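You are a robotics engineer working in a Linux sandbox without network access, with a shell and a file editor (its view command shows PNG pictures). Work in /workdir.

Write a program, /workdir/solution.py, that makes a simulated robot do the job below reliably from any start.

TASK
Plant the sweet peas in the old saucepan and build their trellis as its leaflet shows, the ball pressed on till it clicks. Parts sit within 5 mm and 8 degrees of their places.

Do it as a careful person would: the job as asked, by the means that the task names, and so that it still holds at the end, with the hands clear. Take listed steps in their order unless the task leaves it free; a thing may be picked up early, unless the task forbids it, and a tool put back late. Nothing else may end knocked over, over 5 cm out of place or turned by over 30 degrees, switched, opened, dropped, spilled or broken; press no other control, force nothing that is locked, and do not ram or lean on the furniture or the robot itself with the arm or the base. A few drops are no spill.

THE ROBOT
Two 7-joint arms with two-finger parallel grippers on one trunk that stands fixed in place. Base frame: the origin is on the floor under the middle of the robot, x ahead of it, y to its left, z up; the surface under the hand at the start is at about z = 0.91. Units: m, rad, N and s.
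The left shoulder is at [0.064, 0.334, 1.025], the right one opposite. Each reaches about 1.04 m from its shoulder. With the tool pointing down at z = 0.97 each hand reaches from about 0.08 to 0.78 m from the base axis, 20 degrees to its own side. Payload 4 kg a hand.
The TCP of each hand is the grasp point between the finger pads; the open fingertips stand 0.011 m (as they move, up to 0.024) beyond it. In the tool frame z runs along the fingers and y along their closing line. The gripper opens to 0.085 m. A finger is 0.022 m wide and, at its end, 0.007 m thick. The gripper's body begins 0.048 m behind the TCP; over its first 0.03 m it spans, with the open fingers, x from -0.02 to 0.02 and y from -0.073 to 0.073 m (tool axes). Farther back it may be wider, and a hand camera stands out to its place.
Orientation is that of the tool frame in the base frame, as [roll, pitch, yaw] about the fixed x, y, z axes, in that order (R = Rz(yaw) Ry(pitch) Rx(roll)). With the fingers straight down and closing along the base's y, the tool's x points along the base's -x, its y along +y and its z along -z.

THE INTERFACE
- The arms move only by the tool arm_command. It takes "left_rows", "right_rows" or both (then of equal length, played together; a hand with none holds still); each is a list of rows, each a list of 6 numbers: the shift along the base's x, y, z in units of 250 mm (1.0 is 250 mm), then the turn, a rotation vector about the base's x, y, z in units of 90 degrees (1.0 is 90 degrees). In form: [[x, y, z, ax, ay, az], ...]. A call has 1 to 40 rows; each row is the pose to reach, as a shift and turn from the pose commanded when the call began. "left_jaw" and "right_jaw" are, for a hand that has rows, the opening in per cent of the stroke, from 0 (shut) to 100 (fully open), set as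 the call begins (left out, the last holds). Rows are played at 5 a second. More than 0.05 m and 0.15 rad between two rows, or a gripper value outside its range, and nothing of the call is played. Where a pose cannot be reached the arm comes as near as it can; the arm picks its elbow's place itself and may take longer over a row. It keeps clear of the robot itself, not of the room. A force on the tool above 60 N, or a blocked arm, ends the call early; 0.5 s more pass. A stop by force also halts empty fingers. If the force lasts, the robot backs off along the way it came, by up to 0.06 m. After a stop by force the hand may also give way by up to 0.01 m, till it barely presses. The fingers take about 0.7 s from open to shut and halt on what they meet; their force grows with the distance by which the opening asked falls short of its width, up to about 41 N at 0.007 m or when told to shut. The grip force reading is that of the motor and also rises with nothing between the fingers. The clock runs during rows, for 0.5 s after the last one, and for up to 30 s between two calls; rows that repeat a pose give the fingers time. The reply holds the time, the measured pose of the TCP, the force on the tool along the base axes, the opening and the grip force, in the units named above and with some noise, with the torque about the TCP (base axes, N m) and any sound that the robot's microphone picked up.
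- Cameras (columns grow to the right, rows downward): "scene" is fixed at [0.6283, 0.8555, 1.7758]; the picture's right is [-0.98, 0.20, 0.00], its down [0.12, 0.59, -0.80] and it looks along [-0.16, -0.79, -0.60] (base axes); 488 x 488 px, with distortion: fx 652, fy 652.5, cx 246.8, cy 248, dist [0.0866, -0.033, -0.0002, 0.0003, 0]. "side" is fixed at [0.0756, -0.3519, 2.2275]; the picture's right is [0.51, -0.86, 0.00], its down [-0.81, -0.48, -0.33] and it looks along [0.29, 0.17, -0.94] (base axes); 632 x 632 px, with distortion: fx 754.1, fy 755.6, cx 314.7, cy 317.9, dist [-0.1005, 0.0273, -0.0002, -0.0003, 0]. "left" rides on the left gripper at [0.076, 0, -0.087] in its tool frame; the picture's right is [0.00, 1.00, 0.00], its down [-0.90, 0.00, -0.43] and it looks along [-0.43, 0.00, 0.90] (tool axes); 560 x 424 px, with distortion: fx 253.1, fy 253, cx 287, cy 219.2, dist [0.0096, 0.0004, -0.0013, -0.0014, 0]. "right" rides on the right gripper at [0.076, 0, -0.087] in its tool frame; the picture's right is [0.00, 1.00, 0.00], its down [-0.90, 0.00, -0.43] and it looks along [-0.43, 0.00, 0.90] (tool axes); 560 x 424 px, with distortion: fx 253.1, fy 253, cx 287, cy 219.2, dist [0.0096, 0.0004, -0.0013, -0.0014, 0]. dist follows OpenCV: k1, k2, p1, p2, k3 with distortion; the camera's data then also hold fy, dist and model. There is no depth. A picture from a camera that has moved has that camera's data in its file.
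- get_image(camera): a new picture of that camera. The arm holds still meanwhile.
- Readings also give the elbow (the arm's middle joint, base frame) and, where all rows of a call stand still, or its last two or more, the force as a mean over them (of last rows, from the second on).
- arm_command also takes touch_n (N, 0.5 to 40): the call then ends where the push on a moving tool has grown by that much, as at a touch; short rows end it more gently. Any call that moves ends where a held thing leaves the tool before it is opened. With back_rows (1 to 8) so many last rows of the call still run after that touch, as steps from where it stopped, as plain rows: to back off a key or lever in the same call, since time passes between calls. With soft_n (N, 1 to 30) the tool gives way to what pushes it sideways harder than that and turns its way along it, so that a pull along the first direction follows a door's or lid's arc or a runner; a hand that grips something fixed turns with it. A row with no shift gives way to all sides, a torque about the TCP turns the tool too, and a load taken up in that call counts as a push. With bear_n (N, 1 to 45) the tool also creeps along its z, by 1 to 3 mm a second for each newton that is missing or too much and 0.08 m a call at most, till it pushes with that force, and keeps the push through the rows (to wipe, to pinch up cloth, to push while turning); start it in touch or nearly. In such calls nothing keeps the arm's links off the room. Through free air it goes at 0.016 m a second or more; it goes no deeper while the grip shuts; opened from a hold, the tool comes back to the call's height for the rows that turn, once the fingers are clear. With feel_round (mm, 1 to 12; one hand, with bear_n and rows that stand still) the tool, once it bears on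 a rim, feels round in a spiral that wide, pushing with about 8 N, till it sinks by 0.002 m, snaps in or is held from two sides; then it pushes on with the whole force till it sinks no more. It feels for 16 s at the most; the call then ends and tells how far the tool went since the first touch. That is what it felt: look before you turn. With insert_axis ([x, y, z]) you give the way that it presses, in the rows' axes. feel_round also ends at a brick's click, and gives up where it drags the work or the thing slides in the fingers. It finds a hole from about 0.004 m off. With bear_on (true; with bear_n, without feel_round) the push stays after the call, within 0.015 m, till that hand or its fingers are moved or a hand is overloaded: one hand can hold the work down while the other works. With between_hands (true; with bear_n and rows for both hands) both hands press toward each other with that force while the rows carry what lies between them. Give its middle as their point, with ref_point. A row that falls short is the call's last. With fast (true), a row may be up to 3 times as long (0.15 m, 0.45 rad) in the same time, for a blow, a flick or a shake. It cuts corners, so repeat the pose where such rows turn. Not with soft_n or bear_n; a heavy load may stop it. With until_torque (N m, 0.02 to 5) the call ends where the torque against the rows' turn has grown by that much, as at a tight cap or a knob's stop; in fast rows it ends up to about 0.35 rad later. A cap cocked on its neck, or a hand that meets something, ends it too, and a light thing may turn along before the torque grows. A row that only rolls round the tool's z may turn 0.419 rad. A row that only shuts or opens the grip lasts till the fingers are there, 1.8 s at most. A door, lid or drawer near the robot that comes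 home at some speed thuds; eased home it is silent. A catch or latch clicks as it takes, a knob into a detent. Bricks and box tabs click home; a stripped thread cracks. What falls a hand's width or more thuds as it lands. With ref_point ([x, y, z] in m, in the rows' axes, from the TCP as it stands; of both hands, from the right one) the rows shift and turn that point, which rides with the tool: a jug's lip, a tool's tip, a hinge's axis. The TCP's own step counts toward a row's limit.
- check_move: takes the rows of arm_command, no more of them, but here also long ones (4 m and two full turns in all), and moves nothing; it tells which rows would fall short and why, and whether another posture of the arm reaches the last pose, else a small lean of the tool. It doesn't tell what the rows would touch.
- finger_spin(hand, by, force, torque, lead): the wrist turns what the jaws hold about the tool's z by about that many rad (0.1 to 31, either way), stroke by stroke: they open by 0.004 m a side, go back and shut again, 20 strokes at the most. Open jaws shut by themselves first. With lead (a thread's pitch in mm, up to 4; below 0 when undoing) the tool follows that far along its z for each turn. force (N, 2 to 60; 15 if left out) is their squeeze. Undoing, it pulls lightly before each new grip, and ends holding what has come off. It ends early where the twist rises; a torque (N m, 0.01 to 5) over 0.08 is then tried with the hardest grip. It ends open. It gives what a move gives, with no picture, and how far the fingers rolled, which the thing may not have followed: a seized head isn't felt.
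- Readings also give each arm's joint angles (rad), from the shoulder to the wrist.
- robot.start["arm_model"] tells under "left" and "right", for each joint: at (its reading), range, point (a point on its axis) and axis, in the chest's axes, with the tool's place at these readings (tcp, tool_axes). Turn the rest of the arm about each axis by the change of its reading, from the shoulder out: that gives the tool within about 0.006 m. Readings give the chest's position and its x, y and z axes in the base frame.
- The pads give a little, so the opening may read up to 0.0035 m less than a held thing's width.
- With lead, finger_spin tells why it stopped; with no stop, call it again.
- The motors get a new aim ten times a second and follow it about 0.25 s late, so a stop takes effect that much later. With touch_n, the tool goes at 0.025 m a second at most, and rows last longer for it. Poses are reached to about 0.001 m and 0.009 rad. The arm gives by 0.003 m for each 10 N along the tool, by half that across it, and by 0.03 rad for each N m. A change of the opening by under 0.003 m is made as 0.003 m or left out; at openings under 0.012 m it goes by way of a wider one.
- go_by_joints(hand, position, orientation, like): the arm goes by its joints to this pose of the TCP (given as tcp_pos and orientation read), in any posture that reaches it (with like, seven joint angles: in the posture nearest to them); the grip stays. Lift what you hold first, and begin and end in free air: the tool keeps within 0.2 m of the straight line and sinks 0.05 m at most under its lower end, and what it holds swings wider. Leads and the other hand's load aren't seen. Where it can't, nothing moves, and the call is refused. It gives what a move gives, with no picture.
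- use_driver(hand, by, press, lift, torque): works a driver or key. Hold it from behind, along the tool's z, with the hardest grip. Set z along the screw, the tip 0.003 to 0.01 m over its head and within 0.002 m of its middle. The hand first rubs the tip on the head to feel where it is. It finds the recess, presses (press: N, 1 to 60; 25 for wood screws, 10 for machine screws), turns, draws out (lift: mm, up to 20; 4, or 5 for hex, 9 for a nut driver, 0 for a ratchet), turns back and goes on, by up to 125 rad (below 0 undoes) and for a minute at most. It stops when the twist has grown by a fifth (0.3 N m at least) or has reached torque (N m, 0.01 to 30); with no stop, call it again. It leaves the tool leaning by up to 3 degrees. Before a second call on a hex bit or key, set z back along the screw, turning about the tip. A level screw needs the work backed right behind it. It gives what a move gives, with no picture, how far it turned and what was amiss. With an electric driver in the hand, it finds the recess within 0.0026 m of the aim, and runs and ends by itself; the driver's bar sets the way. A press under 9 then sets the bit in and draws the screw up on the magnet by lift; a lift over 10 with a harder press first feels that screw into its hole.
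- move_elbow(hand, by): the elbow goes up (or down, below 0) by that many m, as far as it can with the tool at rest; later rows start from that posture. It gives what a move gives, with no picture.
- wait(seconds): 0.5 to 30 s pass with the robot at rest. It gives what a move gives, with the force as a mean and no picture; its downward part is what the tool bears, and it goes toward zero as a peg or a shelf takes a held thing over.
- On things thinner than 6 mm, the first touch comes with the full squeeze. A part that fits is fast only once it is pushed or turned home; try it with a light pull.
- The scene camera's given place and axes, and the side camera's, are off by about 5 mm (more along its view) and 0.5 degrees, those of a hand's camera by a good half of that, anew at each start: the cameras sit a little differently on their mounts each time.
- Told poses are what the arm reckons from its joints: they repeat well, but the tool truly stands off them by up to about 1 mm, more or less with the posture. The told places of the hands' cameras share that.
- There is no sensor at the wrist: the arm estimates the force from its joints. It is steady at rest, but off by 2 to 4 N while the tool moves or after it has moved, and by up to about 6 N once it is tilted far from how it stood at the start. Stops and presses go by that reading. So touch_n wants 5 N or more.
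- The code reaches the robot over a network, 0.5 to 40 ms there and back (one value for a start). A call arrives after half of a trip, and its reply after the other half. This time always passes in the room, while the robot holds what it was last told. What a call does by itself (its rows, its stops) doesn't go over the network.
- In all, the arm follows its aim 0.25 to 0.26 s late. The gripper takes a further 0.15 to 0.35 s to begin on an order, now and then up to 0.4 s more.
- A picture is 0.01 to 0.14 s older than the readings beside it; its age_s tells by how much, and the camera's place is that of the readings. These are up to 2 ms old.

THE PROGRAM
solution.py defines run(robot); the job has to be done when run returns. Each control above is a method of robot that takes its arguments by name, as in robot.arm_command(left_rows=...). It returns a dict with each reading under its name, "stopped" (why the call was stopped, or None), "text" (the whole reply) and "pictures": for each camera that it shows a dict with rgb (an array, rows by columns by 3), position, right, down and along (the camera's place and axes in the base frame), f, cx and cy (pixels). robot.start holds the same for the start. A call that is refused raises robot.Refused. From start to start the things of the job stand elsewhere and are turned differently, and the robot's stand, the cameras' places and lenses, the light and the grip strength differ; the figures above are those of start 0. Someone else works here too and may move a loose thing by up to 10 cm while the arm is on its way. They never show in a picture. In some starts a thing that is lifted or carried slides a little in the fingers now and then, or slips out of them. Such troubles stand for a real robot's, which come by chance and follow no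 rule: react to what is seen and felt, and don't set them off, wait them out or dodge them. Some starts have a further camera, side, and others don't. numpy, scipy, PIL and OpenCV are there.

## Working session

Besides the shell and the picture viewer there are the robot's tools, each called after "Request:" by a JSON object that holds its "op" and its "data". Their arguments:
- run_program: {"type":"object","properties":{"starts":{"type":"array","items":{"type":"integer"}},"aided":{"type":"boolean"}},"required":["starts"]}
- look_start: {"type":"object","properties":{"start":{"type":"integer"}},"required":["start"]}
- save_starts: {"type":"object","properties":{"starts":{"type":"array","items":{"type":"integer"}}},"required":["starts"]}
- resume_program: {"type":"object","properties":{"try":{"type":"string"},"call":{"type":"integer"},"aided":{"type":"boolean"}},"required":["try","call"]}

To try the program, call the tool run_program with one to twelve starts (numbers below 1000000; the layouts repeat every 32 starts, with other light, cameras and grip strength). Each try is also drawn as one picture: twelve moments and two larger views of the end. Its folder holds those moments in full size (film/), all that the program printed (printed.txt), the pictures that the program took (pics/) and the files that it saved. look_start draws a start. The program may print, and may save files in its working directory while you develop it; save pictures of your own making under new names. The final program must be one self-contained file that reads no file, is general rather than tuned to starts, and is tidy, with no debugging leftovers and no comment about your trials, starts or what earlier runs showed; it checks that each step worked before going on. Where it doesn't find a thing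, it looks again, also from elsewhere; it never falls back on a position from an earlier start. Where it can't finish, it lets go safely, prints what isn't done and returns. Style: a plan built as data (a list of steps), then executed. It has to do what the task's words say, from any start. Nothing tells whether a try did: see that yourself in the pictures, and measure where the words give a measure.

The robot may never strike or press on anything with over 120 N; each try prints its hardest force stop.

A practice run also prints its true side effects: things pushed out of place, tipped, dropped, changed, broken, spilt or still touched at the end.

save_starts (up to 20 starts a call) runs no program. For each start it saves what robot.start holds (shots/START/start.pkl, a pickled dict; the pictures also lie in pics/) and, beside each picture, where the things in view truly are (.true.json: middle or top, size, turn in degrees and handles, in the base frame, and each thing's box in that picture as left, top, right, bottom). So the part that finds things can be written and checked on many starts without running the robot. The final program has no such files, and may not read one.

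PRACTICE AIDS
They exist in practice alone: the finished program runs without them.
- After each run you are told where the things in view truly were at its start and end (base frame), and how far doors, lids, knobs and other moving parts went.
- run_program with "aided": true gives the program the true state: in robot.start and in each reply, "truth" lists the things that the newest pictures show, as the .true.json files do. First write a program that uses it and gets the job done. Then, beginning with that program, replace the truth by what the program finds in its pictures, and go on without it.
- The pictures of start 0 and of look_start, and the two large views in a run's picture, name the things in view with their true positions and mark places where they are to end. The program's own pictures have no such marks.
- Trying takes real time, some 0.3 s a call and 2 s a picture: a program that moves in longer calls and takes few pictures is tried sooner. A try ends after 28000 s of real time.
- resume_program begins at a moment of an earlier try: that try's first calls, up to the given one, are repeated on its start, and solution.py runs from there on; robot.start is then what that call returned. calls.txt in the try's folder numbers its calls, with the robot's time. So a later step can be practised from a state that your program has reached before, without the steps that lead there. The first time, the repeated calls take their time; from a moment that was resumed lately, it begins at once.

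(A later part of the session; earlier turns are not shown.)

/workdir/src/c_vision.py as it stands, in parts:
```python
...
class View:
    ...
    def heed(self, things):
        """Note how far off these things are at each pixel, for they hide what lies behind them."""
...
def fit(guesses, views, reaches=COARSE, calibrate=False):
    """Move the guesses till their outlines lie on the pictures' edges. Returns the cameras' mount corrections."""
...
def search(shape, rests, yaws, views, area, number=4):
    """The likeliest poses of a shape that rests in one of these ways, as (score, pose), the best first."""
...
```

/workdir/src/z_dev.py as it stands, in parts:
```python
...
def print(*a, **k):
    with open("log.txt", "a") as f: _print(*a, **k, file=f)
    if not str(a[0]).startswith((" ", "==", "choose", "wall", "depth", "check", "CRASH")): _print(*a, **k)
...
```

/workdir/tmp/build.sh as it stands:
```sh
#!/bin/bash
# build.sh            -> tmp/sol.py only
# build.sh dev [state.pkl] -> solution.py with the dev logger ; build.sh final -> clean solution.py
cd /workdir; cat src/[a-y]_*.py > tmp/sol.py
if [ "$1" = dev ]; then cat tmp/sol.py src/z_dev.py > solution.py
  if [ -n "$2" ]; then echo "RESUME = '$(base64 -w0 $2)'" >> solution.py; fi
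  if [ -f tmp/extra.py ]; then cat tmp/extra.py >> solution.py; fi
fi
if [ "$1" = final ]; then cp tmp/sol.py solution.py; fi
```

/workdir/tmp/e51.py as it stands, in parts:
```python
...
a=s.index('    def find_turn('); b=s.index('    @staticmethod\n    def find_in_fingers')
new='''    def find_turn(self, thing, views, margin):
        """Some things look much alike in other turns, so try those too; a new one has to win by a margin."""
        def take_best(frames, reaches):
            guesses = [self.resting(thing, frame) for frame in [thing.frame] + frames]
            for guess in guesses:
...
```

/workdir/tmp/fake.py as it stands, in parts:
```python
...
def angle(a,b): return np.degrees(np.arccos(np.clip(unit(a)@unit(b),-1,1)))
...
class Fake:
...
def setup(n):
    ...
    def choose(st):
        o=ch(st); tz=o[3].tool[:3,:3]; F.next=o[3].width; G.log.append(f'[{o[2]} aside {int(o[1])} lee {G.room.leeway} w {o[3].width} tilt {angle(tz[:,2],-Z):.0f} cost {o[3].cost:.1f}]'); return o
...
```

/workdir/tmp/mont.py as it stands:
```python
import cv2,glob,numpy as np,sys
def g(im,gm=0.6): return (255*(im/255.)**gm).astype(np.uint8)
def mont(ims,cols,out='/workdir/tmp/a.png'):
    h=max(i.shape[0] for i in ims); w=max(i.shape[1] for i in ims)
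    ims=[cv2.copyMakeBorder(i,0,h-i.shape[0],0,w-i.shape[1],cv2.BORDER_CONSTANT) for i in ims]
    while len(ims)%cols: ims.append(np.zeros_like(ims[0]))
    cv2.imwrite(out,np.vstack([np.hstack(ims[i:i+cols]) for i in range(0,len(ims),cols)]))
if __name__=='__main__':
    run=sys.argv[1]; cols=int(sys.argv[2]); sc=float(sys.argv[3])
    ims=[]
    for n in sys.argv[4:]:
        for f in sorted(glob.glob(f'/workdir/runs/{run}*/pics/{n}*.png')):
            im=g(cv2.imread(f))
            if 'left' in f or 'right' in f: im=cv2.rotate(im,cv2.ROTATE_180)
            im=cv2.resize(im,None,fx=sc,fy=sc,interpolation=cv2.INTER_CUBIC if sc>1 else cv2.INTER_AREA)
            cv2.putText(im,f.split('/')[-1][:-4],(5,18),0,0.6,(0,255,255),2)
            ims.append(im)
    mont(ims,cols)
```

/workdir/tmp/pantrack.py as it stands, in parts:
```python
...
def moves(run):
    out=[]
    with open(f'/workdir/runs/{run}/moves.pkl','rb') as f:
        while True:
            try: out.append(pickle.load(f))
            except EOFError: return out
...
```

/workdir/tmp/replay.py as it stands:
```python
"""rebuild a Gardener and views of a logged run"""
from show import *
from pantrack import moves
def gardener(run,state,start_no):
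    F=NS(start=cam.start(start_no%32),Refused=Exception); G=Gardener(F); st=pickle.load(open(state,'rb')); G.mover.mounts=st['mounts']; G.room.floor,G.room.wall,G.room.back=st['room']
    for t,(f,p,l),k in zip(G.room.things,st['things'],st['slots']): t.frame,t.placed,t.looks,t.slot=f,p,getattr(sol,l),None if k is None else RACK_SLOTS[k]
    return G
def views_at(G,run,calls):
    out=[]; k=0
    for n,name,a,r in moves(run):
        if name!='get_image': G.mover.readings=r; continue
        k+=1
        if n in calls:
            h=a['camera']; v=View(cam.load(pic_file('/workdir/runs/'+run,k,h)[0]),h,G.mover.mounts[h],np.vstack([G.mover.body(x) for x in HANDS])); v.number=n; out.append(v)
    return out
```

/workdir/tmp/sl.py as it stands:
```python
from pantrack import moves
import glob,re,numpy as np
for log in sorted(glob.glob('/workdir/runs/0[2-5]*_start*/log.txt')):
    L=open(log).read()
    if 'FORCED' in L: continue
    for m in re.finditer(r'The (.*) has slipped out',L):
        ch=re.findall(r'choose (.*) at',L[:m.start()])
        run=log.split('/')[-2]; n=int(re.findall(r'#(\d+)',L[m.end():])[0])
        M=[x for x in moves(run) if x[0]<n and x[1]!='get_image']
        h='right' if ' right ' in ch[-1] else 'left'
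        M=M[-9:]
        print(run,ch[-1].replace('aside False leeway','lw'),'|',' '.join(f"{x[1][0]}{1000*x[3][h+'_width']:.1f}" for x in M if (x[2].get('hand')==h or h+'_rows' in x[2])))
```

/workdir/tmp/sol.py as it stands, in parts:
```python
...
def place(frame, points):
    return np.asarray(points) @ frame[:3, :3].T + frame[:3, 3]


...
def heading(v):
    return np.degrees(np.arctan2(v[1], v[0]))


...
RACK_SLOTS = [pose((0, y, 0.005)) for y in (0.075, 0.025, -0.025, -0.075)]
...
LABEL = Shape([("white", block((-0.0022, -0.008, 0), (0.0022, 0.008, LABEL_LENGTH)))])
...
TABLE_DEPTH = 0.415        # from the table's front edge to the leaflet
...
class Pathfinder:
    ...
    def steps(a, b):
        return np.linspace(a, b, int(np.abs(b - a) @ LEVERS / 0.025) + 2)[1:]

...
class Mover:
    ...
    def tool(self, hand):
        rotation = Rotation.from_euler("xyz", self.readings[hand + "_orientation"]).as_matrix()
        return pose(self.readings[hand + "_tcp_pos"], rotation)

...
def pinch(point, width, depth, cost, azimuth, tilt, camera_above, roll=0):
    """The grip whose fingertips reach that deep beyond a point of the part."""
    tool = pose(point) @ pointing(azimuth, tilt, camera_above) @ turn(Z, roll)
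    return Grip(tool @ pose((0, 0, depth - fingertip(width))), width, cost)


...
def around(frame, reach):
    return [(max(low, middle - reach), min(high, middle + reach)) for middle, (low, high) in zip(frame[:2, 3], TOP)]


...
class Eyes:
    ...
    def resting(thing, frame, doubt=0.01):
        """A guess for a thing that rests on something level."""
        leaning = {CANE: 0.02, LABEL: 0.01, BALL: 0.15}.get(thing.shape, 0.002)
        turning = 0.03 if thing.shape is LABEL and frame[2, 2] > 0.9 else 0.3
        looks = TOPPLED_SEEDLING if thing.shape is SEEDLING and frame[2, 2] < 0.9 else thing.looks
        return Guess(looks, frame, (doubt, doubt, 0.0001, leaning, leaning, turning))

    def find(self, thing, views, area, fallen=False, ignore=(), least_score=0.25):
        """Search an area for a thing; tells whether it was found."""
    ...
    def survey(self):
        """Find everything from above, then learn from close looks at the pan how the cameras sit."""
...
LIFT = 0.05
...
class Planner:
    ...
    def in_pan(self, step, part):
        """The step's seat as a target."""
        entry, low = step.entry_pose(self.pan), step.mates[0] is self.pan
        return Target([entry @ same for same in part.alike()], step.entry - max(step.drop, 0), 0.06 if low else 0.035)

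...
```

```bash
cd /workdir && cat src/z_dev.py; cat tmp/le.py; cat tmp/pantrack.py | head -30
```

```text
def angle(a, b):
    return np.degrees(np.arccos(np.clip(unit(a) @ unit(b), -1, 1)))


# ================================================================ DEV ONLY
import pickle, base64, traceback, time
np.set_printoptions(precision=4, suppress=True, linewidth=170)
DEV = {"n": 0, "truth": {}, "G": None, "k": 0}
RESUME = None
_print = print
def print(*a, **k):
    with open("log.txt", "a") as f: _print(*a, **k, file=f)
    if not str(a[0]).startswith((" ", "==", "choose", "wall", "depth", "check", "CRASH")): _print(*a, **k)
def mm(v): return "[" + " ".join(f"{1000*a:.1f}" for a in v[:3]) + ("|" + " ".join(f"{np.degrees(a):.1f}" for a in v[3:]) if len(v) > 3 else "") + "]"
class Spy:
    def __init__(s, r): s.r = r; s.start = r.start; s.Refused = r.Refused; s.last = r.start
    def __getattr__(s, name):
        def f(**k):
            cpu = time.process_time() - DEV.get("cpu", 0); q0 = DEV["G"].mover.posture(k.get("hand", "left")) if DEV["G"] else 0
            try: out = getattr(s.r, name)(**k)
            except s.r.Refused as e:
                print("  REFUSED", DEV["n"], name, e, {a: np.round(b, 3).tolist() for a, b in k.items() if a in ("position", "orientation", "like")}, DEV["G"].mover.posture(k.get("hand", "left"))); raise
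            DEV["n"] += 1; DEV["cpu"] = time.process_time() if "t" in out else DEV.get("cpu", 0); took = out.get("t", DEV.get("t", 0)) - DEV.get("t", 0) - cpu; DEV["t"] = out.get("t", DEV.get("t", 0))
            with open("moves.pkl", "ab") as fh: pickle.dump((DEV["n"], name, k, {a: b for a, b in out.items() if a not in ("pictures", "text", "arm_model")}), fh)
            if name == "get_image":
                if out.get("truth"):
                    tr = out["truth"]; DEV["truth"] = tr["things"] if isinstance(tr, dict) else tr
                return out
            h = k.get("hand") or ("left" if "left_rows" in k else "right")
            extra = " ".join(f"{a.split('_')[-1 if a.endswith('jaw') else 0]}={b:.0f}" for a, b in k.items() if a.endswith("jaw") or a in ("touch_n", "bear_n", "feel_round", "soft_n"))
            note = ""
            if name == "go_by_joints":
                e = np.abs(np.array(out[h + "_joint angles"]) - k["like"]).max(); note = f"qerr {e:.2f}" if e > 0.2 else ""
                extra_t = took - 0.7 - 2.89 * np.abs(np.array(out[h + "_joint angles"]) - q0).max()
                if extra_t > 0.7: note += f" SLOW {extra_t:.1f} cpu {cpu:.1f}"
            low = out["text"].lower()
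            snd = [l for l in out["text"].splitlines() if any(w in l.lower() for w in ("sound", "click", "thud", "felt", "heard"))]
            if extra or out["stopped"] or note or snd or np.abs(out[h + "_wrist_force"]).max() > 8:
                print(f"  #{DEV['n']} t{out['t']:.0f} {h[0]} {name[:3]} {extra} p{np.array(out[h+'_tcp_pos'])} F{np.round(out[h+'_wrist_force'],1)} w{out[h+'_width']:.4f} g{out[h+'_grip_force']:.0f}", (out["stopped"] or "").split(";")[0].replace("the force on the tool changed by as much as was asked", "TOUCH"), note, *snd)
            return out
        return f
def draw(view, items, sc=3):
    im = (255 * (np.clip(view.image, 0, 255) / 255) ** 0.6).astype(np.uint8)[:, :, ::-1].copy(); im[view.free < 0.5] //= 2
    im = cv2.resize(im, None, fx=sc, fy=sc, interpolation=cv2.INTER_CUBIC); allp = []
    for shape, frame in items:
        pts, nr, col = outline(shape, frame, view, view.frame)
        if not len(pts): continue
        uv = view.project(place(frame, pts))[0]; f, c = edges(view, uv, nr, col, 2.5 * shape.rough // 0.5 * 0.5); allp.append(uv)
        for p, ff, cc in zip(uv, f, c):
            cv2.circle(im, tuple(np.round(((p + 0.5) * sc - 0.5) * 16).astype(int)), 10, (0, 255, 0) if cc > 0.5 and abs(ff) < 1.2 * shape.rough else (0, 0, 255), -1, cv2.LINE_AA, 4)
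    if allp:
        a = np.vstack(allp); lo = np.maximum((a.min(0) - 30) * sc, 0).astype(int); hi = ((a.max(0) + 30) * sc).astype(int); im = im[lo[1]:hi[1], lo[0]:hi[0]]
    if view.frame[2, 1] > 0: im = cv2.rotate(im, cv2.ROTATE_180)
    return im
SHAPES = {k: v for k, v in list(globals().items()) if isinstance(v, Shape)}
def shape_name(s): return next((k for k, v in SHAPES.items() if v is s), "?")
_fit = fit
def fit(guesses, views, *a, **k):
    before = [(shape_name(g.shape), g.frame, g.doubt, g.pivot) for g in guesses]
    out = _fit(guesses, views, *a, **k)
    who = traceback.extract_stack()[-2].name
    if who == "measure" and not a:
        if guesses: print("  mates", "; ".join(mm(difference(f, g.frame)) for (n, f, _, _), g in zip(before, guesses)))
        return out
    if (who == "find_at" or not who.startswith(("find", "take_best")) or (who == "find_turn" and 0)) and not (who == "confirm" and len(views) > 3):
        tag = f"{DEV['n']:03d}_{who}_{DEV['k']}"; DEV["k"] += 1
        if len(views) < 5: print(f"  fit {tag}:", "; ".join(f"{n} {mm(difference(f, g.frame))} " + ",".join(f"{m:.0f}/{c}" for m, c in zip(g.match, g.count)) for (n, f, _, _), g in zip(before, guesses)))
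        pickle.dump({"before": before, "after": [g.frame for g in guesses], "views": [(v.number, v.hand, v.frame, np.packbits(v.free > 0.5)) for v in views],
                     "things": [(t.name, shape_name(t.shape), t.frame) for t in DEV["G"].room.things]}, open(f"fit_{tag}.pkl", "wb"))
    return out
_view = Mover.view
def view(s, hand):
    v = _view(s, hand); DEV["pic"] = DEV.get("pic", 0) + 1; v.number = DEV["pic"]; return v
Mover.view = view
KEY = {"saucepan": "saucepan", "rack": "rack", "cane": "beaded", "label": "label", "blue": "blue", "white": "white", "dome": "dome", "ball": "ball", "seedling": "seedling"}
def versus(t):
    c = [x for x in DEV["truth"] if KEY[t.name.split()[0]] in x["name"]]
    if not c or t.frame is None: return f"{t.name}: -"
    pts = place(t.frame, t.shape.cloud); mid = (pts.min(0) + pts.max(0)) / 2
    x = min(c, key=lambda x: np.linalg.norm(np.array(x["centre"]) - mid))
    return f"{t.name}: err{mm(np.r_[mid[:2] - x['centre'][:2], pts[:, 2].min() - x['foot_top_z'][0]])} true z{x['foot_top_z']} tilt {x['tilt']} yaw {x['yaw']} (mine {heading(t.frame[:3, 0]) - 90:.1f})"
def state(G):
    return {"things": [(t.frame, t.placed, shape_name(t.looks)) for t in G.room.things], "slots": [next((k for k, x in enumerate(RACK_SLOTS) if x is t.slot), None) for t in G.room.things], "held": G.held and (G.room.things.index(G.held.part), G.held.hand, G.held.in_tool, G.held.width, next((k for k, x in enumerate(RACK_SLOTS) if x is G.held.slot), None)), "mounts": G.mover.mounts, "room": (G.room.floor, G.room.wall, G.room.back), "n": DEV["n"]}
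def wrap(cls, name, after):
    old = getattr(cls, name)
    def new(s, *a, **k):
        out = old(s, *a, **k); after(s, a, out); return out
    setattr(cls, name, new)
def saved(G, label):
    pickle.dump(state(G), open(f"state_{DEV['n']}.pkl", "wb")); print(f"== {label} done at call {DEV['n']} t {G.mover.readings['t']:.0f} cpu {time.process_time():.0f}")
def after_survey(s, a, out):
    print("wall", s.room.wall, "back", s.room.back, "mounts", {h: mm(difference(np.eye(4), m)) for h, m in s.mover.mounts.items()})
    if DEV["truth"]:
        for t in s.room.things: print("  ", versus(t))
    saved(DEV["G"], "survey")
wrap(Eyes, "survey", after_survey)
def after_choose(s, a, out):
    tz = out[3].tool[:3, :3]; print(f"choose {out[0].name} {out[2]} aside {out[1]} leeway {s.room.leeway} w {out[3].width} tilt {angle(tz[:, 2], -Z):.0f} az {heading(tz[:, 2]):.0f} above {int(tz[2, 0] > 0)} at {out[0].frame[:3, 3]}")
wrap(Gardener, "choose", after_choose)
def after_put(s, a, out):
    if DEV["truth"]: print("  ", out, versus(a[1]))
    saved(s, a[1].name)
def after_measure(s, a, out):
    h = s.held; t = Thing(h.part.name, h.part.shape, 0, [], frame=s.mover.tool(h.hand) @ out[0])
    if DEV["truth"]: print(f"  grip #{DEV['n']} moved {1000 * np.linalg.norm(place(out[0], t.shape.sparse) - place(h.in_tool, t.shape.sparse), axis=1).max():.1f} mytilt {angle(t.frame[:3, 2], Z):.0f}", versus(t))
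wrap(Gardener, "measure", after_measure)
wrap(Gardener, "check", after_put)
def dump(tag):
    G = DEV["G"]; st = state(G); st["readings"] = {k: v for k, v in G.mover.readings.items() if k not in ("pictures", "truth")}
    st["start"] = {k: v for k, v in G.mover.robot.start.items() if k not in ("pictures", "truth")}; st["loads"] = G.mover.loads; st["path"] = DEV.get("path"); st["leeway"] = G.room.leeway; st["extra"] = {k: v for k, v in vars(G).items() if isinstance(v, (float, np.ndarray))}
    pickle.dump(st, open(f"dump_{tag}.pkl", "wb"))
def after_path(s, a, out):
    DEV["path"] = a
    if out is None: print("  no path", a[0], DEV["n"]); dump(f"path{DEV['n']}")
wrap(Mover, "path", after_path)
_init = Gardener.__init__
def init(s, robot):
    _init(s, robot); DEV["G"] = s
    if RESUME:
        st = pickle.loads(base64.b64decode(RESUME)); DEV["n"] = st["n"]; s.mover.mounts = st["mounts"]; s.room.floor, s.room.wall, s.room.back = st["room"]
        for t, (f, p, l) in zip(s.room.things, st["things"]): t.frame, t.placed, t.looks = f, p, SHAPES[l]
        for t, k in zip(s.room.things, st["slots"]): t.slot = None if k is None else RACK_SLOTS[k]
        if st["held"]: s.held = Held(s.room.things[st["held"][0]], *st["held"][1:4], None if st["held"][4] is None else RACK_SLOTS[st["held"][4]], False); s.mover.take_load(s.held.hand, load_spheres(s.held.part.shape, s.held.in_tool))
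        s.steps = s.steps[sum(t.placed for t in s.room.things):]; s.eyes.survey = lambda: None
        if "left_tcp_pos" not in robot.start or "arm_model" not in robot.start: print("resume keys", list(robot.start))
Gardener.__init__ = init
_run = run
def run(robot):
    try: _run(Spy(robot))
    except Exception as e: print("CRASH", repr(e), [f"{f.name}:{f.lineno}" for f in traceback.extract_tb(e.__traceback__)]); dump("crash")
from replay import *
import mont
run='048_start352'
print([(n,a['camera']) for n,name,a,r in moves(run) if name=='get_image' and 170<n<260])
G=gardener(run,f'/workdir/runs/{run}/state_197.pkl',352); lab=[t for t in G.room.things if t.shape is LABEL][0]
ims=[]
for calls in (range(184,198),range(226,247)):
    V=views_at(G,run,calls); lab.frame=None
    G.eyes.heed(V,lab); area=around(pose((0.3,-0.14,0)),0.15)
    for rest in lab.rests:
        for sc,fr in search(LABEL,[rest],range(0,360,10),V,area,2):
            g=G.eyes.resting(lab,fr); fit([g],V); print(len(V),round(sc,2),np.round(place(g.frame,LABEL.middle),3),round(heading(g.frame[:3,2])),round(g.quality,2),round(g.share,2))
    print(G.eyes.find(lab,V,area,True))
    if lab.frame is not None:
        print(np.round(lab.frame,3),G.eyes.writing_lead(lab.frame,V)); ims+=[fitpic(v,[(LABEL,lab.frame)],400) for v in V]
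mont.mont(ims,4)
import pickle,sys,numpy as np
def moves(run):
    out=[]
    with open(f'/workdir/runs/{run}/moves.pkl','rb') as f:
        while True:
            try: out.append(pickle.load(f))
            except EOFError: return out
if __name__=='__main__':
    last={}
    for n,name,k,r in moves(sys.argv[1]):
        tr=r.get('truth')
        if not tr or name!='get_image': continue
        for t in (tr['things'] if isinstance(tr,dict) else tr):
            if any(w in t['name'] for w in sys.argv[2].split(',')):
                v=np.r_[t['centre'],t['yaw']/1000]; key=t['name']
                if key not in last or np.abs(v-last[key][0]).max()>0.0025: print(n,'since',last.get(key,(0,0))[1],key,t['centre'],t['yaw'],t['tilt'])
                last[key]=(v,n)
```

```bash
cd /workdir/tmp && cat > l147.py <<'E'
from replay import *
import mont
run='051_start147'
print([(n,a['camera']) for n,name,a,r in moves(run) if name=='get_image' and 195<n<219])
G=gardener(run,f'/workdir/runs/{run}/state_195.pkl',147); lab=[t for t in G.room.things if t.shape is LABEL][0]
print(G.room.back,G.room.wall,TABLE_DEPTH, lab.frame[:3,3])
stood=lab.frame
ims=[]
for calls in (range(196,206),range(196,212)):
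    V=views_at(G,run,calls); lab.frame=None; print([v.number for v in V])
    G.eyes.heed(V,lab); area=around(stood,0.15)
    for rest in lab.rests:
        for sc,fr in search(LABEL,[rest],range(0,360,10),V,area,3):
            g=G.eyes.resting(lab,fr); fit([g],V); print(len(V),round(sc,2),np.round(place(g.frame,LABEL.middle),3),round(heading(g.frame[:3,2])),round(g.quality,2),round(g.share,2),[f'{m:.0f}/{c}' for m,c in zip(g.match,g.count)])
    print(G.eyes.find(lab,V,area,True))
ims=[cv2.resize(np.uint8(np.clip(v.image,0,255))[:,:,::-1],None,fx=1,fy=1) for v in V]
mont.mont(ims,3)
E
python l147.py; python pantrack.py 051_start147 label,white,rack | tail -12
```

```text
[(201, 'right'), (202, 'left'), (205, 'right'), (208, 'left'), (211, 'left'), (218, 'left')]
0.6190000000000001 -0.5970000000000002 0.415 [ 0.3867 -0.3977  0.9122]
[201, 202, 205]
3 0.4 [ 0.245 -0.5    0.963] -41 0.63 0.34 ['25/40', '0/0', '11/47']
3 0.38 [ 0.301 -0.367  0.963] -73 0.21 0.07 ['1/50', '0/0', '6/23']
3 0.27 [ 0.492 -0.282  0.962] -110 0.11 0.08 ['7/65', '0/25', '7/66']
3 0.4 [ 0.243 -0.522  0.918] 101 0.37 0.25 ['10/46', '0/4', '22/61']
3 0.4 [ 0.3   -0.37   0.918] 59 0.62 0.37 ['38/128', '0/1', '43/69']
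3 0.39 [ 0.31  -0.437  0.918] -63 0.66 0.38 ['57/174', '4/18', '44/66']
3 0.41 [ 0.512 -0.286  0.912] -141 0.37 0.19 ['11/118', '8/26', '27/73']
3 0.39 [ 0.37  -0.441  0.912] 140 1.0 0.35 ['13/190', '25/33', '73/73']
3 0.37 [ 0.369 -0.535  0.912] 66 0.24 0.12 ['3/58', '0/14', '16/67']
True
[201, 202, 205, 208, 211]
5 0.4 [ 0.245 -0.5    0.963] -41 0.63 0.34 ['25/40', '0/0', '11/47', '0/0', '0/0']
5 0.38 [ 0.301 -0.367  0.963] -73 0.21 0.07 ['1/50', '0/0', '6/23', '0/0', '0/0']
5 0.27 [ 0.492 -0.282  0.962] -110 0.11 0.08 ['7/65', '0/25', '7/66', '0/0', '0/0']
5 0.4 [ 0.243 -0.522  0.918] 101 0.37 0.25 ['10/46', '0/4', '22/61', '0/0', '0/0']
5 0.4 [ 0.3   -0.37   0.918] 59 0.62 0.37 ['38/128', '0/1', '43/69', '0/0', '0/0']
5 0.39 [ 0.31  -0.437  0.918] -63 0.66 0.38 ['57/174', '4/18', '44/66', '0/0', '0/0']
5 0.41 [ 0.512 -0.286  0.912] -141 0.37 0.19 ['11/118', '8/26', '27/73', '0/0', '0/0']
5 0.39 [ 0.37  -0.441  0.912] 140 1.0 0.35 ['13/190', '25/33', '73/73', '0/0', '0/0']
5 0.37 [ 0.369 -0.535  0.912] 66 0.24 0.12 ['3/58', '0/14', '16/67', '0/0', '0/0']
True
1 since 0 white trellis hoop [0.308, -0.521, 0.918] -53.0 0
1 since 0 sweet pea label [0.478, -0.506, 0.962] -108.0 0
1 since 0 cane rack [0.501, -0.435, 0.93] -108.0 0
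161 since 150 sweet pea label [0.356, -0.326, 0.912] -97.0 90
188 since 175 sweet pea label [0.349, -0.367, 0.912] -130.0 90
201 since 195 sweet pea label [0.362, -0.419, 0.912] -130.0 90
202 since 201 sweet pea label [0.366, -0.436, 0.912] -130.0 90
205 since 202 sweet pea label [0.368, -0.442, 0.912] -130.0 90
```

```bash
cd /workdir/tmp && cat > l147b.py <<'E'
from replay import *
import mont
run='051_start147'
G=gardener(run,f'/workdir/runs/{run}/state_195.pkl',147); lab=[t for t in G.room.things if t.shape is LABEL][0]
stood=lab.frame
V=views_at(G,run,range(196,219)); lab.frame=None
ims=[np.uint8(255*(np.clip(v.image,0,255)/255)**0.7)[:,:,::-1].copy() for v in V]
mont.mont(ims,3)
E
python l147b.py
```

```text
(no output)
```

View /workdir/tmp/a.png

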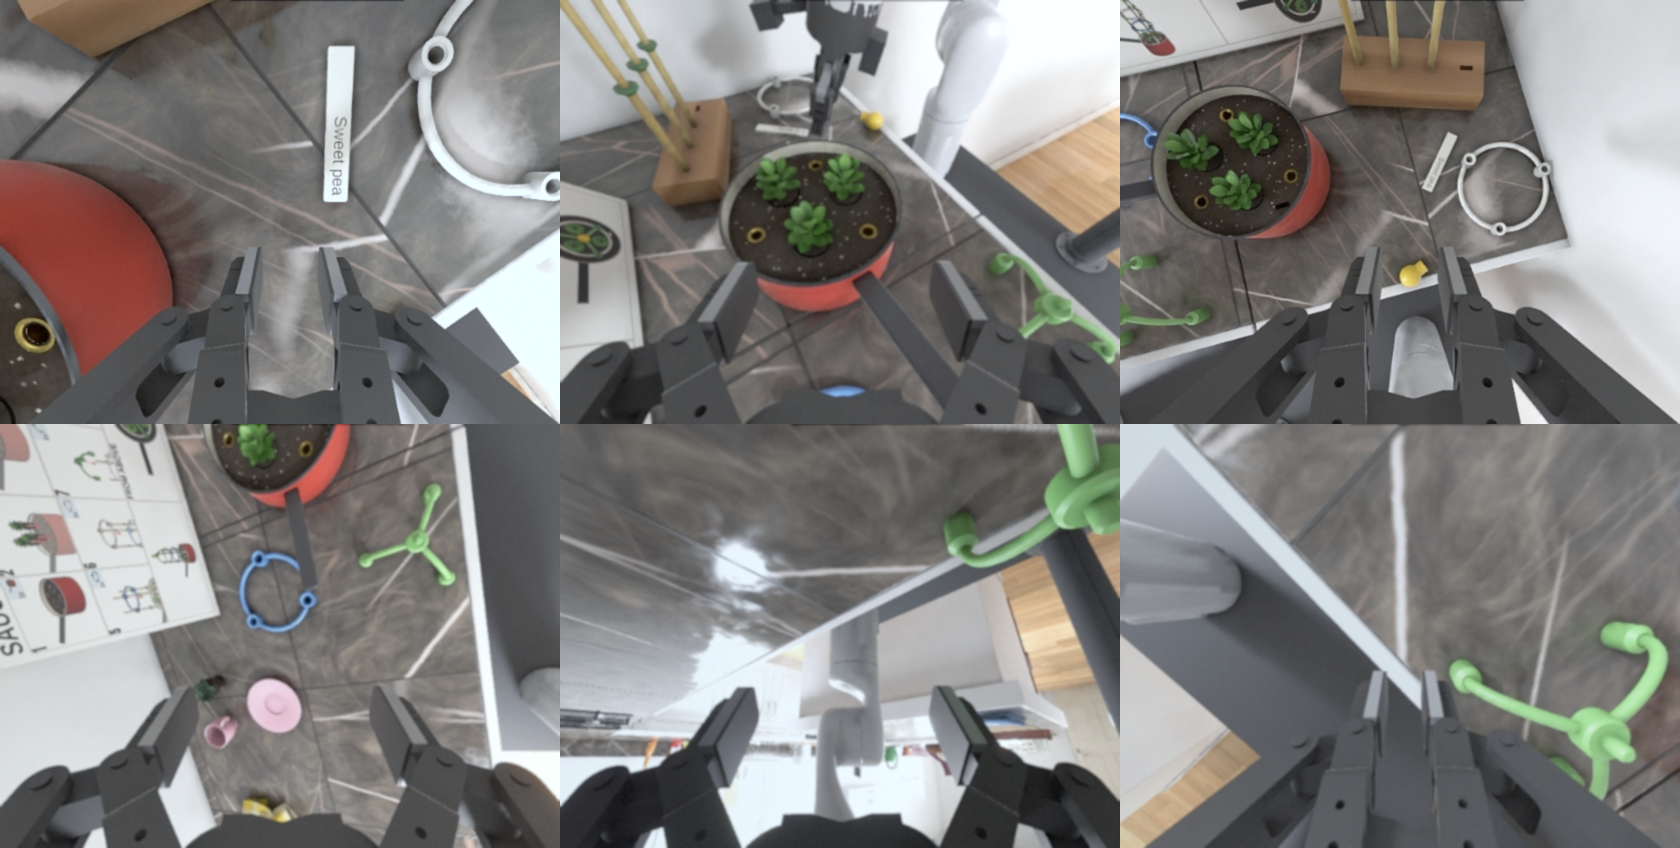

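```bash
cd /workdir/tmp && python sl.py | grep label | cut -c1-230; echo; for f in ../runs/0[345]*_start*/log.txt; do n=$(echo $f | sed 's/.*start\([0-9]*\).*/\1/'); grep -m1 "choose label" $f | awk -v n=$n '{print n%32, $3, "aside",$5,"lw",$7,"w",$9,"tilt",$11,"az",$13,"ab",$15}'; done | sort -n | uniq -c | awk '{printf "%s; ", $0} END {print ""}' | tr -s ' ' | fold -w 200
```

```text
022_start0 label right lw 0.004 w 0.016 tilt 50 az -25 above 0 | a16.3 a16.3 a16.3 a16.3 a16.3 a5.1 a5.1
023_start0 label right lw 0.004 w 0.016 tilt 50 az -25 above 0 | a16.3 a16.3 a16.3 a16.3 a15.7 a0.0 a0.0
023_start1 label right lw 0 w 0.016 tilt 50 az -20 above 0 | a16.4 a16.1 a16.1 a16.1 a16.1 a16.1 a15.6 a5.2 a5.2
036_start195 label right lw 0 w 0.016 tilt 56 az -20 above 0 | a30.1 a16.7 a16.7 g16.7 g16.7 g16.7 g16.7 g5.2 a4.9
037_start224 label right lw 0.004 w 0.016 tilt 50 az -25 above 0 | a30.1 a16.3 a16.3 g16.3 g16.3 g16.3 g5.1 a5.1
037_start233 label right lw 0 w 0.016 tilt 56 az -10 above 0 | g29.6 a29.6 a29.6 a16.4 a16.4 g16.4 g0.0
043_start289 label right lw 0 w 0.016 tilt 50 az -20 above 0 | a30.1 a16.7 a16.7 a16.7 g16.7 g16.7 g16.7 g5.2 a5.2
043_start291 label right lw 0 w 0.016 tilt 56 az -20 above 0 | a30.4 a16.7 a16.7 a16.7 g16.7 g16.7 g4.9 a4.9
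048_start352 label right lw 0.004 w 0.016 tilt 50 az -25 above 0 | g16.4 g16.4 g16.4 g16.4 g16.4 g16.4 g16.4 g5.2 a5.2
051_start121 label right lw 0 w 0.016 tilt 44 az -10 above 0 | a16.4 a16.4 g16.4 g16.4 g16.4 g16.4 g16.4 g0.0 a0.0
051_start147 label right lw 0 w 0.016 tilt 32 az 0 above 0 | g29.6 a29.6 a29.6 a16.0 a16.0 a16.0 g16.0 g0.0 a0.0
051_start149 label right lw 0 w 0.016 tilt 44 az -5 above 0 | g16.4 g16.4 g16.4 g16.4 g16.4 g16.4 g16.4 g0.0 a0.0

 7 0 right aside False lw 0.004 w 0.016 tilt 50 az -25 ab 0; 1 0 right aside True lw 0 w 0.0044 tilt 75 az 90 ab 0; 5 1 right aside False lw 0 w 0.016 tilt 50 az -20 ab 0; 4 2 right aside False lw 0 w
 0.016 tilt 44 az -10 ab 0; 1 2 right aside False lw 0 w 0.016 tilt 44 az -5 ab 0; 6 3 right aside False lw 0 w 0.016 tilt 56 az -20 ab 0; 1 3 right aside False lw 0 w 0.016 tilt 62 az -25 ab 0; 4 4 r
ight aside False lw 0 w 0.016 tilt 44 az 0 ab 0; 7 5 right aside False lw 0 w 0.016 tilt 44 az 0 ab 0; 1 6 right aside False lw 0 w 0.016 tilt 44 az -5 ab 0; 1 6 right aside False lw 0 w 0.016 tilt 44
 az 0 ab 0; 1 6 right aside False lw 0 w 0.016 tilt 50 az -5 ab 0; 3 7 right aside False lw 0 w 0.016 tilt 38 az 0 ab 0; 4 7 right aside False lw 0 w 0.016 tilt 44 az 0 ab 0; 3 8 right aside False lw 
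0 w 0.016 tilt 44 az -5 ab 0; 1 8 right aside False lw 0 w 0.016 tilt 50 az -5 ab 0; 5 9 right aside False lw 0 w 0.016 tilt 50 az -10 ab 0; 2 9 right aside False lw 0 w 0.016 tilt 56 az -10 ab 0; 3 1
0 right aside False lw 0 w 0.016 tilt 44 az 0 ab 0; 4 11 right aside False lw 0 w 0.016 tilt 32 az 0 ab 0; 1 11 right aside False lw 0 w 0.016 tilt 38 az 0 ab 0; 3 12 right aside False lw 0 w 0.016 ti
lt 44 az 0 ab 0; 4 13 right aside False lw 0 w 0.016 tilt 38 az -5 ab 0; 2 14 right aside False lw 0 w 0.016 tilt 38 az -10 ab 0; 1 14 right aside False lw 0 w 0.016 tilt 44 az -5 ab 0; 4 15 right asi
de False lw 0 w 0.016 tilt 44 az 0 ab 0; 3 16 right aside False lw 0 w 0.016 tilt 38 az -5 ab 0; 3 17 right aside False lw 0 w 0.016 tilt 44 az 0 ab 0; 3 18 right aside False lw 0 w 0.016 tilt 44 az 0
 ab 0; 3 19 right aside False lw 0 w 0.016 tilt 32 az 0 ab 0; 2 20 right aside False lw 0 w 0.016 tilt 38 az -5 ab 0; 1 20 right aside False lw 0 w 0.016 tilt 44 az -10 ab 0; 3 21 right aside False lw
 0 w 0.016 tilt 44 az -5 ab 0; 3 22 right aside False lw 0 w 0.016 tilt 38 az -5 ab 0; 3 23 right aside False lw 0 w 0.016 tilt 38 az 0 ab 0; 2 24 right aside False lw 0 w 0.016 tilt 38 az 0 ab 0; 1 2
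4 right aside False lw 0 w 0.016 tilt 44 az 0 ab 0; 1 25 right aside False lw 0 w 0.016 tilt 38 az -5 ab 0; 3 25 right aside False lw 0 w 0.016 tilt 44 az -10 ab 0; 1 25 right aside False lw 0 w 0.016
 tilt 44 az 0 ab 0; 3 26 right aside False lw 0 w 0.016 tilt 44 az -10 ab 0; 2 27 right aside False lw 0 w 0.016 tilt 44 az 0 ab 0; 
```

```bash
cd /workdir && grep -l "choose label.*w 0.004" runs/0*/log.txt | head; cat tmp/fake.py; cat tmp/dry.sh tmp/drysum.sh
```

```text
runs/049_start352/log.txt
runs/051_start147/log.txt
"""kinematics-only dry run with truth as vision"""
import sys,time,traceback,warnings; warnings.simplefilter('ignore')
import sol
from dev import *
def angle(a,b): return np.degrees(np.arccos(np.clip(unit(a)@unit(b),-1,1)))
class Refused(Exception): pass
class Fake:
    Refused=Refused
    def __init__(s,n):
        s.start=cam.start(n); s.r=dict(s.start); s.arms={h:Arm(s.start,h) for h in HANDS}; s.t=0; s.n=0; s.grip=None
    def set(s,h,q):
        T=s.arms[h].forward(q[None])[0][0]; s.r[h+'_joint angles']=list(q); s.r[h+'_tcp_pos']=T[:3,3]; s.r[h+'_orientation']=Rotation.from_matrix(T[:3,:3]).as_euler('xyz'); s.r['stopped']=None; s.r['text']=''; s.n+=1
        return dict(s.r)
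    def go_by_joints(s,hand,position,orientation,like):
        s.least=min(getattr(s,'least',9),4*s.arms[hand].steadiness(np.linspace(s.r[hand+'_joint angles'],like,12)).min()+0.06); s.t+=0.7+3*np.abs(np.array(like)-s.r[hand+'_joint angles']).max(); return s.set(hand,np.array(like))
    def arm_command(s,**k):
        h='left' if 'left_rows' in k else 'right'; q=np.array(s.r[h+'_joint angles']); T=s.arms[h].forward(q[None])[0][0]
        if h+'_jaw' in k: s.r[h+'_width']=k[h+'_jaw']*0.00085 if not s.grip else s.next
        for r in k[h+'_rows']:
            r=np.array(r)*np.repeat([0.25,np.pi/2],3); G=pose(T[:3,3]+r[:3],twist(r)[:3,:3]@T[:3,:3]); q2,ok=s.arms[h].follow(q[None],G); q=q2[0]; s.t+=0.2
            if not ok[0] or s.arms[h].slack(q)<0: print('   !! line unreachable',h,s.arms[h].slack(q)); break
        s.t+=0.5
        return s.set(h,q)
NAMES={'old red saucepan':'saucepan','cane rack':'rack','beaded cane':'cane','sweet pea label':'label','blue trellis hoop':'blue','white trellis hoop':'white','green trellis dome':'dome','yellow ball finial':'ball','sweet pea seedling':'seedling'}
def setup(n):
    F=Fake(n); G=Gardener(F); T=true_frames(truth(n)); G.room.measure(start_views(n)); G.room.wall=round(G.room.wall/0.05)*0.05+0.001
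    fr={NAMES[k]:v for k,v in T.items() if k in NAMES}
    if 'ball' in fr:
        t=[t for t in truth(n) if 'ball' in t['name']][0]; fr['ball']=[pose(t['centre'])@turn(Z,t['yaw'])@turn(Y,90)@pose((0,0,-0.0197))]
    if 'rack' not in fr: fr['rack']=[pose(np.mean([f[:3,3] for f in fr['cane']+fr['label']],0)-0.005*Z,fr['label'][0][:3,:3])]
    def find(thing,*a,**k):
        if thing.frame is None:
            l=fr.get(thing.name.split()[0])
            if l: thing.frame=l.pop()
            else: G.room.things.remove(thing); [st.parts.remove(thing) for st in G.steps if thing in st.parts]; print('  no truth for',thing.name)
        return True
    G.eyes.find=G.eyes.spot=find; G.eyes.confirm=lambda *a:True; G.eyes.heed=lambda *a:None
    class V: hand='left'; told=np.eye(4)
    G.mover.view=lambda h:V(); sol.fit=lambda *a,**k:{h:np.eye(4) for h in HANDS}; G.room.measure=lambda v:None
    def check(step,part,hand):
        if np.linalg.norm((part.frame-step.entry_pose(G.pan))[:2,3])>0.02: return False
        part.placed=True; part.frame=G.pan.frame@step.seat if step.parts[0].period!=120 else shifted(part.frame,((G.pan.frame@step.seat)[2,3]-part.frame[2,3])*Z); return True
    G.check=check; G.press=lambda st:setattr(G.mover,'snapped',True); G.measure=lambda *a,**k:(G.held.in_tool,True); G.glance=lambda:None; G.log=[]; ch=G.choose
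    def choose(st):
        o=ch(st); tz=o[3].tool[:3,:3]; F.next=o[3].width; G.log.append(f'[{o[2]} aside {int(o[1])} lee {G.room.leeway} w {o[3].width} tilt {angle(tz[:,2],-Z):.0f} cost {o[3].cost:.1f}]'); return o
    G.choose=choose
    jaw=G.mover.jaw
    def j(h,w):
        F.grip=abs(w-0.03)<1e-6 and F.next==0.038 or w<0.002 or abs(w-0.0145)<1e-6; return jaw(h,w)
    G.mover.jaw=j
    return F,G
import pickle
def dump(G,n):
    pickle.dump({'things':{t.name:(t.frame,t.placed) for t in G.room.things},'r':G.mover.readings,'held':G.held and (G.held.part.name,G.held.hand,G.held.in_tool,G.held.width,None),'loads':G.mover.loads},open(f'/tmp/fake{n}.pkl','wb'))
def undump(n):
    F,G=setup(n); d=pickle.load(open(f'/tmp/fake{n}.pkl','rb')); G.room.floor=TABLE
    for t in list(G.room.things):
        if t.name in d['things']: t.frame,t.placed=d['things'][t.name]
    F.r=dict(d['r']); G.mover.readings=F.r; G.mover.loads=d['loads']
    if d['held']: G.held=Held([t for t in G.room.things if t.name==d['held'][0]][0],*d['held'][1:],False)
    return G,G.steps[sum(t.placed for t in G.room.things)]
if __name__=='__main__':
  sol.print=lambda *a:None if a[0] in ('depth',) else print('   ',*a)
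  for n in map(int,sys.argv[1:]):
    t0=time.time(); F,G=setup(n); print(f'== {n} wall {G.room.wall:.3f} back {G.room.back:.3f}')
    try:
        G.eyes.survey(); print(f'survey cpu {time.time()-t0:.1f} sim {F.t:.0f} calls {F.n}')
        for st in G.steps:
            t0=time.time(); s0=F.t; n0=F.n; G.cur=st
            if not [p for p in st.parts if not p.placed]: continue
            G.carry_out(st); print(f'{st.name:30s}',*G.log,f'cpu {time.time()-t0:.1f} sim {F.t-s0:.0f} calls {F.n-n0}'); G.log.clear()
        G.clear_away(); print('total sim',round(F.t),'least sv',round(F.least,3))
    except Trouble as e: print('TROUBLE',e,[f.name for f in traceback.extract_tb(e.__traceback__)]); dump(G,n)
#!/bin/bash
cd /workdir/tmp; export OMP_NUM_THREADS=1 OPENBLAS_NUM_THREADS=1
python -u fake.py $(seq 0 2 ${1:-27}) > f1.txt 2>&1 &
python -u fake.py $(seq 1 2 ${1:-27}) > f2.txt 2>&1 &
wait
cd /workdir/tmp; grep -h "==\|total\|TROUBLE\|aside 1\|lee 0\.\|!!\|Step\|Error\|left out\|second" f1.txt f2.txt | sed 's/  */ /g; s/wall.*//' | cut -c1-170 | paste -sd' ' | sed 's/== /\n/g' | cut -c1-330 | sort -n
```

```bash
cd /workdir/tmp && bash build.sh && cat > lg.py <<'E'
from fake import *
sol.print=lambda *a:None
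sol.THIN=0
def grips(kind):
    if kind=='edge': return [pinch((0,0,0.083),0.016,0.003,abs(t-45)/40+abs(a)/15+ab+w/60,w+a,t,ab) for w,a,t,ab in product((0,180),range(10,-20,-5),range(20,75,6),(0,1))]
    return [pinch((0,0,0.083),0.0044,0.003,abs(t-45)/40+ab,w,t,ab) for w,t,ab in product((90,-90),range(20,75,6),(0,1))]
for n in map(int,sys.argv[1:]):
    F,G=setup(n); G.eyes.survey()
    for st in G.steps[:3]:
        p=[p for p in st.parts if not p.placed]
        if p: p[0].placed=True; p[0].frame=G.pan.frame@st.seat
    st=G.steps[3]; lab=st.parts[0]; lab.slot=RACK_SLOTS[3]
    for kind in ('edge','face'):
        lab.grips=grips(kind)
        for lee in (0,0.002,0.004):
            c=G.planner.choose(lab,G.planner.in_pan(st,lab),LIFT,lee)
            if c: break
        if c: tz=c[1].tool[:3,:3]; print(n,kind,lee,c[0],f'tilt {angle(tz[:,2],-Z):.0f} az {heading(tz[:,2]):.0f} ab {int(tz[2,0]>0)}',flush=True)
        else: print(n,kind,None,'label yaw',round(heading(lab.frame[:3,0])),lab.frame[:3,3].round(3),'pan',round(heading(G.pan.frame[:3,0])),G.pan.frame[:3,3].round(3),flush=True)
E
export OMP_NUM_THREADS=1 OPENBLAS_NUM_THREADS=1; (timeout 500 python lg.py 0 1 2 9 > o1.txt 2>&1 &  timeout 500 python lg.py 3 14 25 26 > o2.txt 2>&1; wait); cat o1.txt o2.txt
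```

```text
0 edge None label yaw 12 [ 0.487 -0.44   0.915] pan 5 [ 0.502 -0.099  0.91 ]
0 face None label yaw 12 [ 0.487 -0.44   0.915] pan 5 [ 0.502 -0.099  0.91 ]
1 edge 0 right tilt 62 az -15 ab 0
1 face None label yaw 3 [ 0.572 -0.494  0.915] pan -1 [ 0.508 -0.145  0.91 ]
2 edge 0 right tilt 44 az -10 ab 0
2 face None label yaw 0 [ 0.537 -0.427  0.915] pan -2 [ 0.466 -0.096  0.91 ]
9 edge 0 right tilt 50 az -10 ab 0
9 face None label yaw 8 [ 0.589 -0.42   0.915] pan -3 [ 0.549 -0.093  0.91 ]
3 edge None label yaw 21 [ 0.61  -0.516  0.915] pan 0 [ 0.502 -0.19   0.91 ]
3 face None label yaw 21 [ 0.61  -0.516  0.915] pan 0 [ 0.502 -0.19   0.91 ]
14 edge 0 right tilt 44 az -5 ab 0
14 face None label yaw -3 [ 0.474 -0.433  0.915] pan 0 [ 0.452 -0.09   0.91 ]
25 edge 0 right tilt 44 az -10 ab 0
25 face None label yaw 8 [ 0.545 -0.415  0.915] pan -6 [ 0.462 -0.098  0.91 ]
26 edge 0 right tilt 44 az -10 ab 0
26 face None label yaw 7 [ 0.594 -0.41   0.915] pan 0 [ 0.52 -0.11  0.91]
```

```bash
cd /workdir/tmp && python sl.py | grep -v " label " | cut -c1-200; for r in 051_start121 051_start147 051_start149 050_start121; do echo "--- $r"; awk '/choose label/{c++} c==1' ../runs/$r/log.txt | head -14 | cut -c1-190; done
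```

```text
022_start7 cane 1 right lw 0 w 0.008 tilt 60 az 0 above 0 | a22.8 a22.8 g22.8 g22.8 a23.1 a22.8 a7.5 a0.0 a0.0
030_start65 white hoop right lw 0 w 0.0186 tilt 40 az -90 above 1 | g30.8 g30.8 g30.8 a30.8 a30.8 a18.1 a18.8 g0.0 a0.0
034_start140 white hoop right lw 0 w 0.007 tilt 20 az -60 above 1 | g20.8 g20.8 a20.8 a20.8 a6.7 a6.7 g0.0 a0.0
042_start259 seedling 1 right lw 0 w 0.038 tilt 0 az 0 above 0 | g52.0 g52.0 g52.0 g52.0 a52.0 a52.0 a37.6 a30.8 a30.8
042_start267 ball right aside True leeway 0 w 0.0395 tilt 90 az 0 above 0 | g53.9 g53.9 a53.9 a53.9 a39.1 a39.1 g39.1 g7.1 a0.0
043_start266 cane 3 right lw 0 w 0.008 tilt 60 az 0 above 0 | a21.7 g21.7 g21.7 g21.7 a21.7 a21.7 a8.0 a0.0 a0.0
050_start120 dome left lw 0 w 0.007 tilt 45 az 180 above 0 | g20.7 g20.7 g20.7 g20.7 a20.7 a20.7 a6.8 a0.0 a0.0
--- 051_start121
choose label right aside False leeway 0 w 0.016 tilt 44 az -10 above 0 at [ 0.5453 -0.4162  0.9152]
  #156 t240 r arm jaw=35 p[ 0.4219 -0.0942  1.0583] F[ 0.6  1.1 -1.8] w0.0295 g0  
  fit 167_confirm_55: ? [-0.6 0.7 -0.0|-0.0 -0.0 0.2] 432/556
  #169 t265 r arm touch=8 p[ 0.5306 -0.4148  1.0134] F[-1.5 -0.5 -1.8] w0.0295 g0  
  #170 t266 r arm jaw=17 p[ 0.5307 -0.4149  1.0135] F[-1.5 -0.4 -1.7] w0.0164 g18  
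  #172 t269 r arm jaw=0 p[ 0.5295 -0.4146  1.0638] F[ 0.7 -0.6 -1.9] w0.0164 g34  
  #178 t280 r go_  p[ 0.6553 -0.3272  1.318 ] F[-1.5  1.2 -1.8] w0.0000 g27 stopped (right hand): the held thing left the tool qerr 0.41 heard: thud, thud
The label has slipped out of the fingers.
  #180 t282 r arm jaw=28 p[ 0.6551 -0.3301  1.3177] F[ 0.8 -0.5 -2.7] w0.0228 g0  
  #181 t283 r arm touch=8 p[ 0.6551 -0.3301  1.3177] F[ 0.9 -0.5 -2.8] w0.0228 g0  
   False label: err[0.0 0.6 0.0] true z[0.91, 0.915] tilt 90 yaw -50.0 (mine -204.4)
== label done at call 198 t 309 cpu 55
--- 051_start147
choose label right aside False leeway 0 w 0.016 tilt 32 az 0 above 0 at [ 0.4789 -0.5066  0.915 ]
  #146 t214 r arm jaw=35 p[ 0.3699 -0.1911  1.058 ] F[ 1.4 -0.9  1.3] w0.0296 g0  
  fit 150_confirm_55: ? [-0.2 0.5 0.1|0.1 0.0 0.2] 526/586
  #152 t224 r arm touch=8 p[ 0.4679 -0.5028  1.016 ] F[ 2.3 -2.7  1.2] w0.0296 g0  
  #153 t225 r arm jaw=17 p[ 0.4679 -0.5027  1.0162] F[ 2.4 -2.5  1.4] w0.0160 g18  
  #155 t228 r arm jaw=0 p[ 0.4686 -0.5033  1.0665] F[ 4.8 -1.8  1.4] w0.0160 g41  
  #157 t232 r go_  p[ 0.4018 -0.336   1.1382] F[ 3.9 -1.   0.6] w0.0000 g27 stopped (right hand): the held thing left the tool  heard: thud
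The label has slipped out of the fingers.
  #159 t234 r arm jaw=27 p[ 0.4015 -0.3362  1.1392] F[ 4.  -1.2  1.1] w0.0228 g0  
  #160 t235 r arm touch=8 p[ 0.4015 -0.3362  1.1392] F[ 3.9 -1.2  1.1] w0.0228 g0  
  fit 169_confirm_56: LABEL [0.1 0.0 0.0|-0.0 0.0 -0.0] 65/65,90/90,12/12
   False label: err[0.7 0.6 -0.0] true z[0.91, 0.915] tilt 90 yaw -97.0 (mine -249.0)
== label done at call 169 t 248 cpu 44
--- 051_start149
choose label right aside False leeway 0 w 0.016 tilt 44 az -5 above 0 at [ 0.5157 -0.4865  0.915 ]
  #146 t216 r arm jaw=35 p[ 0.4621 -0.141   1.0594] F[-0.4 -1.2 -1.8] w0.0297 g0  
  fit 155_confirm_56: ? [-0.6 0.4 0.1|0.1 0.0 0.3] 486/611
  #157 t234 r arm touch=8 p[ 0.5007 -0.4825  1.0129] F[-2.   0.5 -1.1] w0.0297 g0  
  #158 t235 r arm jaw=17 p[ 0.5006 -0.4824  1.0129] F[-1.8  0.6 -1. ] w0.0164 g20  
  #160 t238 r arm jaw=0 p[ 0.5012 -0.4826  1.0638] F[-1.1 -0.8 -3. ] w0.0164 g42  
  REFUSED 167 go_by_joints it found no way there; nothing moved {'position': [0.591, -0.141, 1.243], 'orientation': [2.991, 1.216, -3.048], 'like': [-1.694, 0.064, -2.124, 1.916, -1.756, -0.
  #168 t258 r go_  p[ 0.6049 -0.1321  1.2494] F[-0.8  0.4 -1.1] w0.0164 g42  qerr 0.21
  #169 t260 r go_  p[ 0.5947 -0.1413  1.245 ] F[-3.  -1.2 -0.9] w0.0000 g14 stopped (right hand): the held thing left the tool  heard: thud
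The label has slipped out of the fingers.
  #171 t262 r arm jaw=28 p[ 0.5948 -0.141   1.2458] F[-1.6 -1.5 -1. ] w0.0227 g0  
  #172 t263 r arm touch=8 p[ 0.5948 -0.141   1.2458] F[-1.7 -1.4 -1.2] w0.0227 g0  
  fit 185_confirm_57: LABEL [0.0 -0.0 0.0|0.2 0.0 -0.0] 0/0,72/72,128/128
   False label: err[-0.1 0.9 -0.4] true z[0.91, 0.915] tilt 90 yaw 8.0 (mine 7.7)
--- 050_start121
choose label right aside False leeway 0 w 0.016 tilt 38 az -5 above 0 at [ 0.5451 -0.4156  0.9152]
  #163 t241 r arm jaw=35 p[ 0.4226 -0.0934  1.0596] F[ 1.3  0.7 -0.7] w0.0295 g0  
  fit 174_confirm_66: ? [-0.4 0.2 -0.0|-0.0 0.1 0.3] 454/563
  #176 t265 r arm touch=8 p[ 0.5323 -0.4159  1.0154] F[-1.1 -0.9  0.2] w0.0295 g0  
  #177 t266 r arm jaw=17 p[ 0.5322 -0.416   1.0154] F[-1.3 -0.9  0.5] w0.0164 g18  
  #179 t269 r arm jaw=0 p[ 0.5316 -0.4158  1.0649] F[ 0.2 -0.4 -1.7] w0.0164 g34  
  #188 t284 l arm jaw=100 p[0.4958 0.033  1.038 ] F[-0.8 -1.9  1.5] w0.0853 g0  
  fit 192_best_of_67: LABEL [-2.5 0.9 1.2|0.2 0.9 0.0] 70/126,99/123
  fit 192_best_of_68: LABEL [-2.5 1.0 -1.0|0.2 0.9 0.0] 63/133,86/129
  fit 192_best_of_69: LABEL [-2.5 0.9 4.4|0.2 0.9 0.0] 63/133,86/129
  fit 192_best_of_70: LABEL [-2.8 1.1 -1.3|0.3 1.0 0.0] 59/138,89/149
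  fit 192_best_of_71: LABEL [-2.1 0.9 0.9|0.1 0.5 0.0] 57/140,91/149
  fit 192_best_of_72: LABEL [-0.8 0.5 -1.0|0.2 0.9 0.0] 70/126,100/123
  fit 192_best_of_73: LABEL [2.2 -0.2 1.4|-1.0 -4.8 -0.0] 70/126,99/123
```

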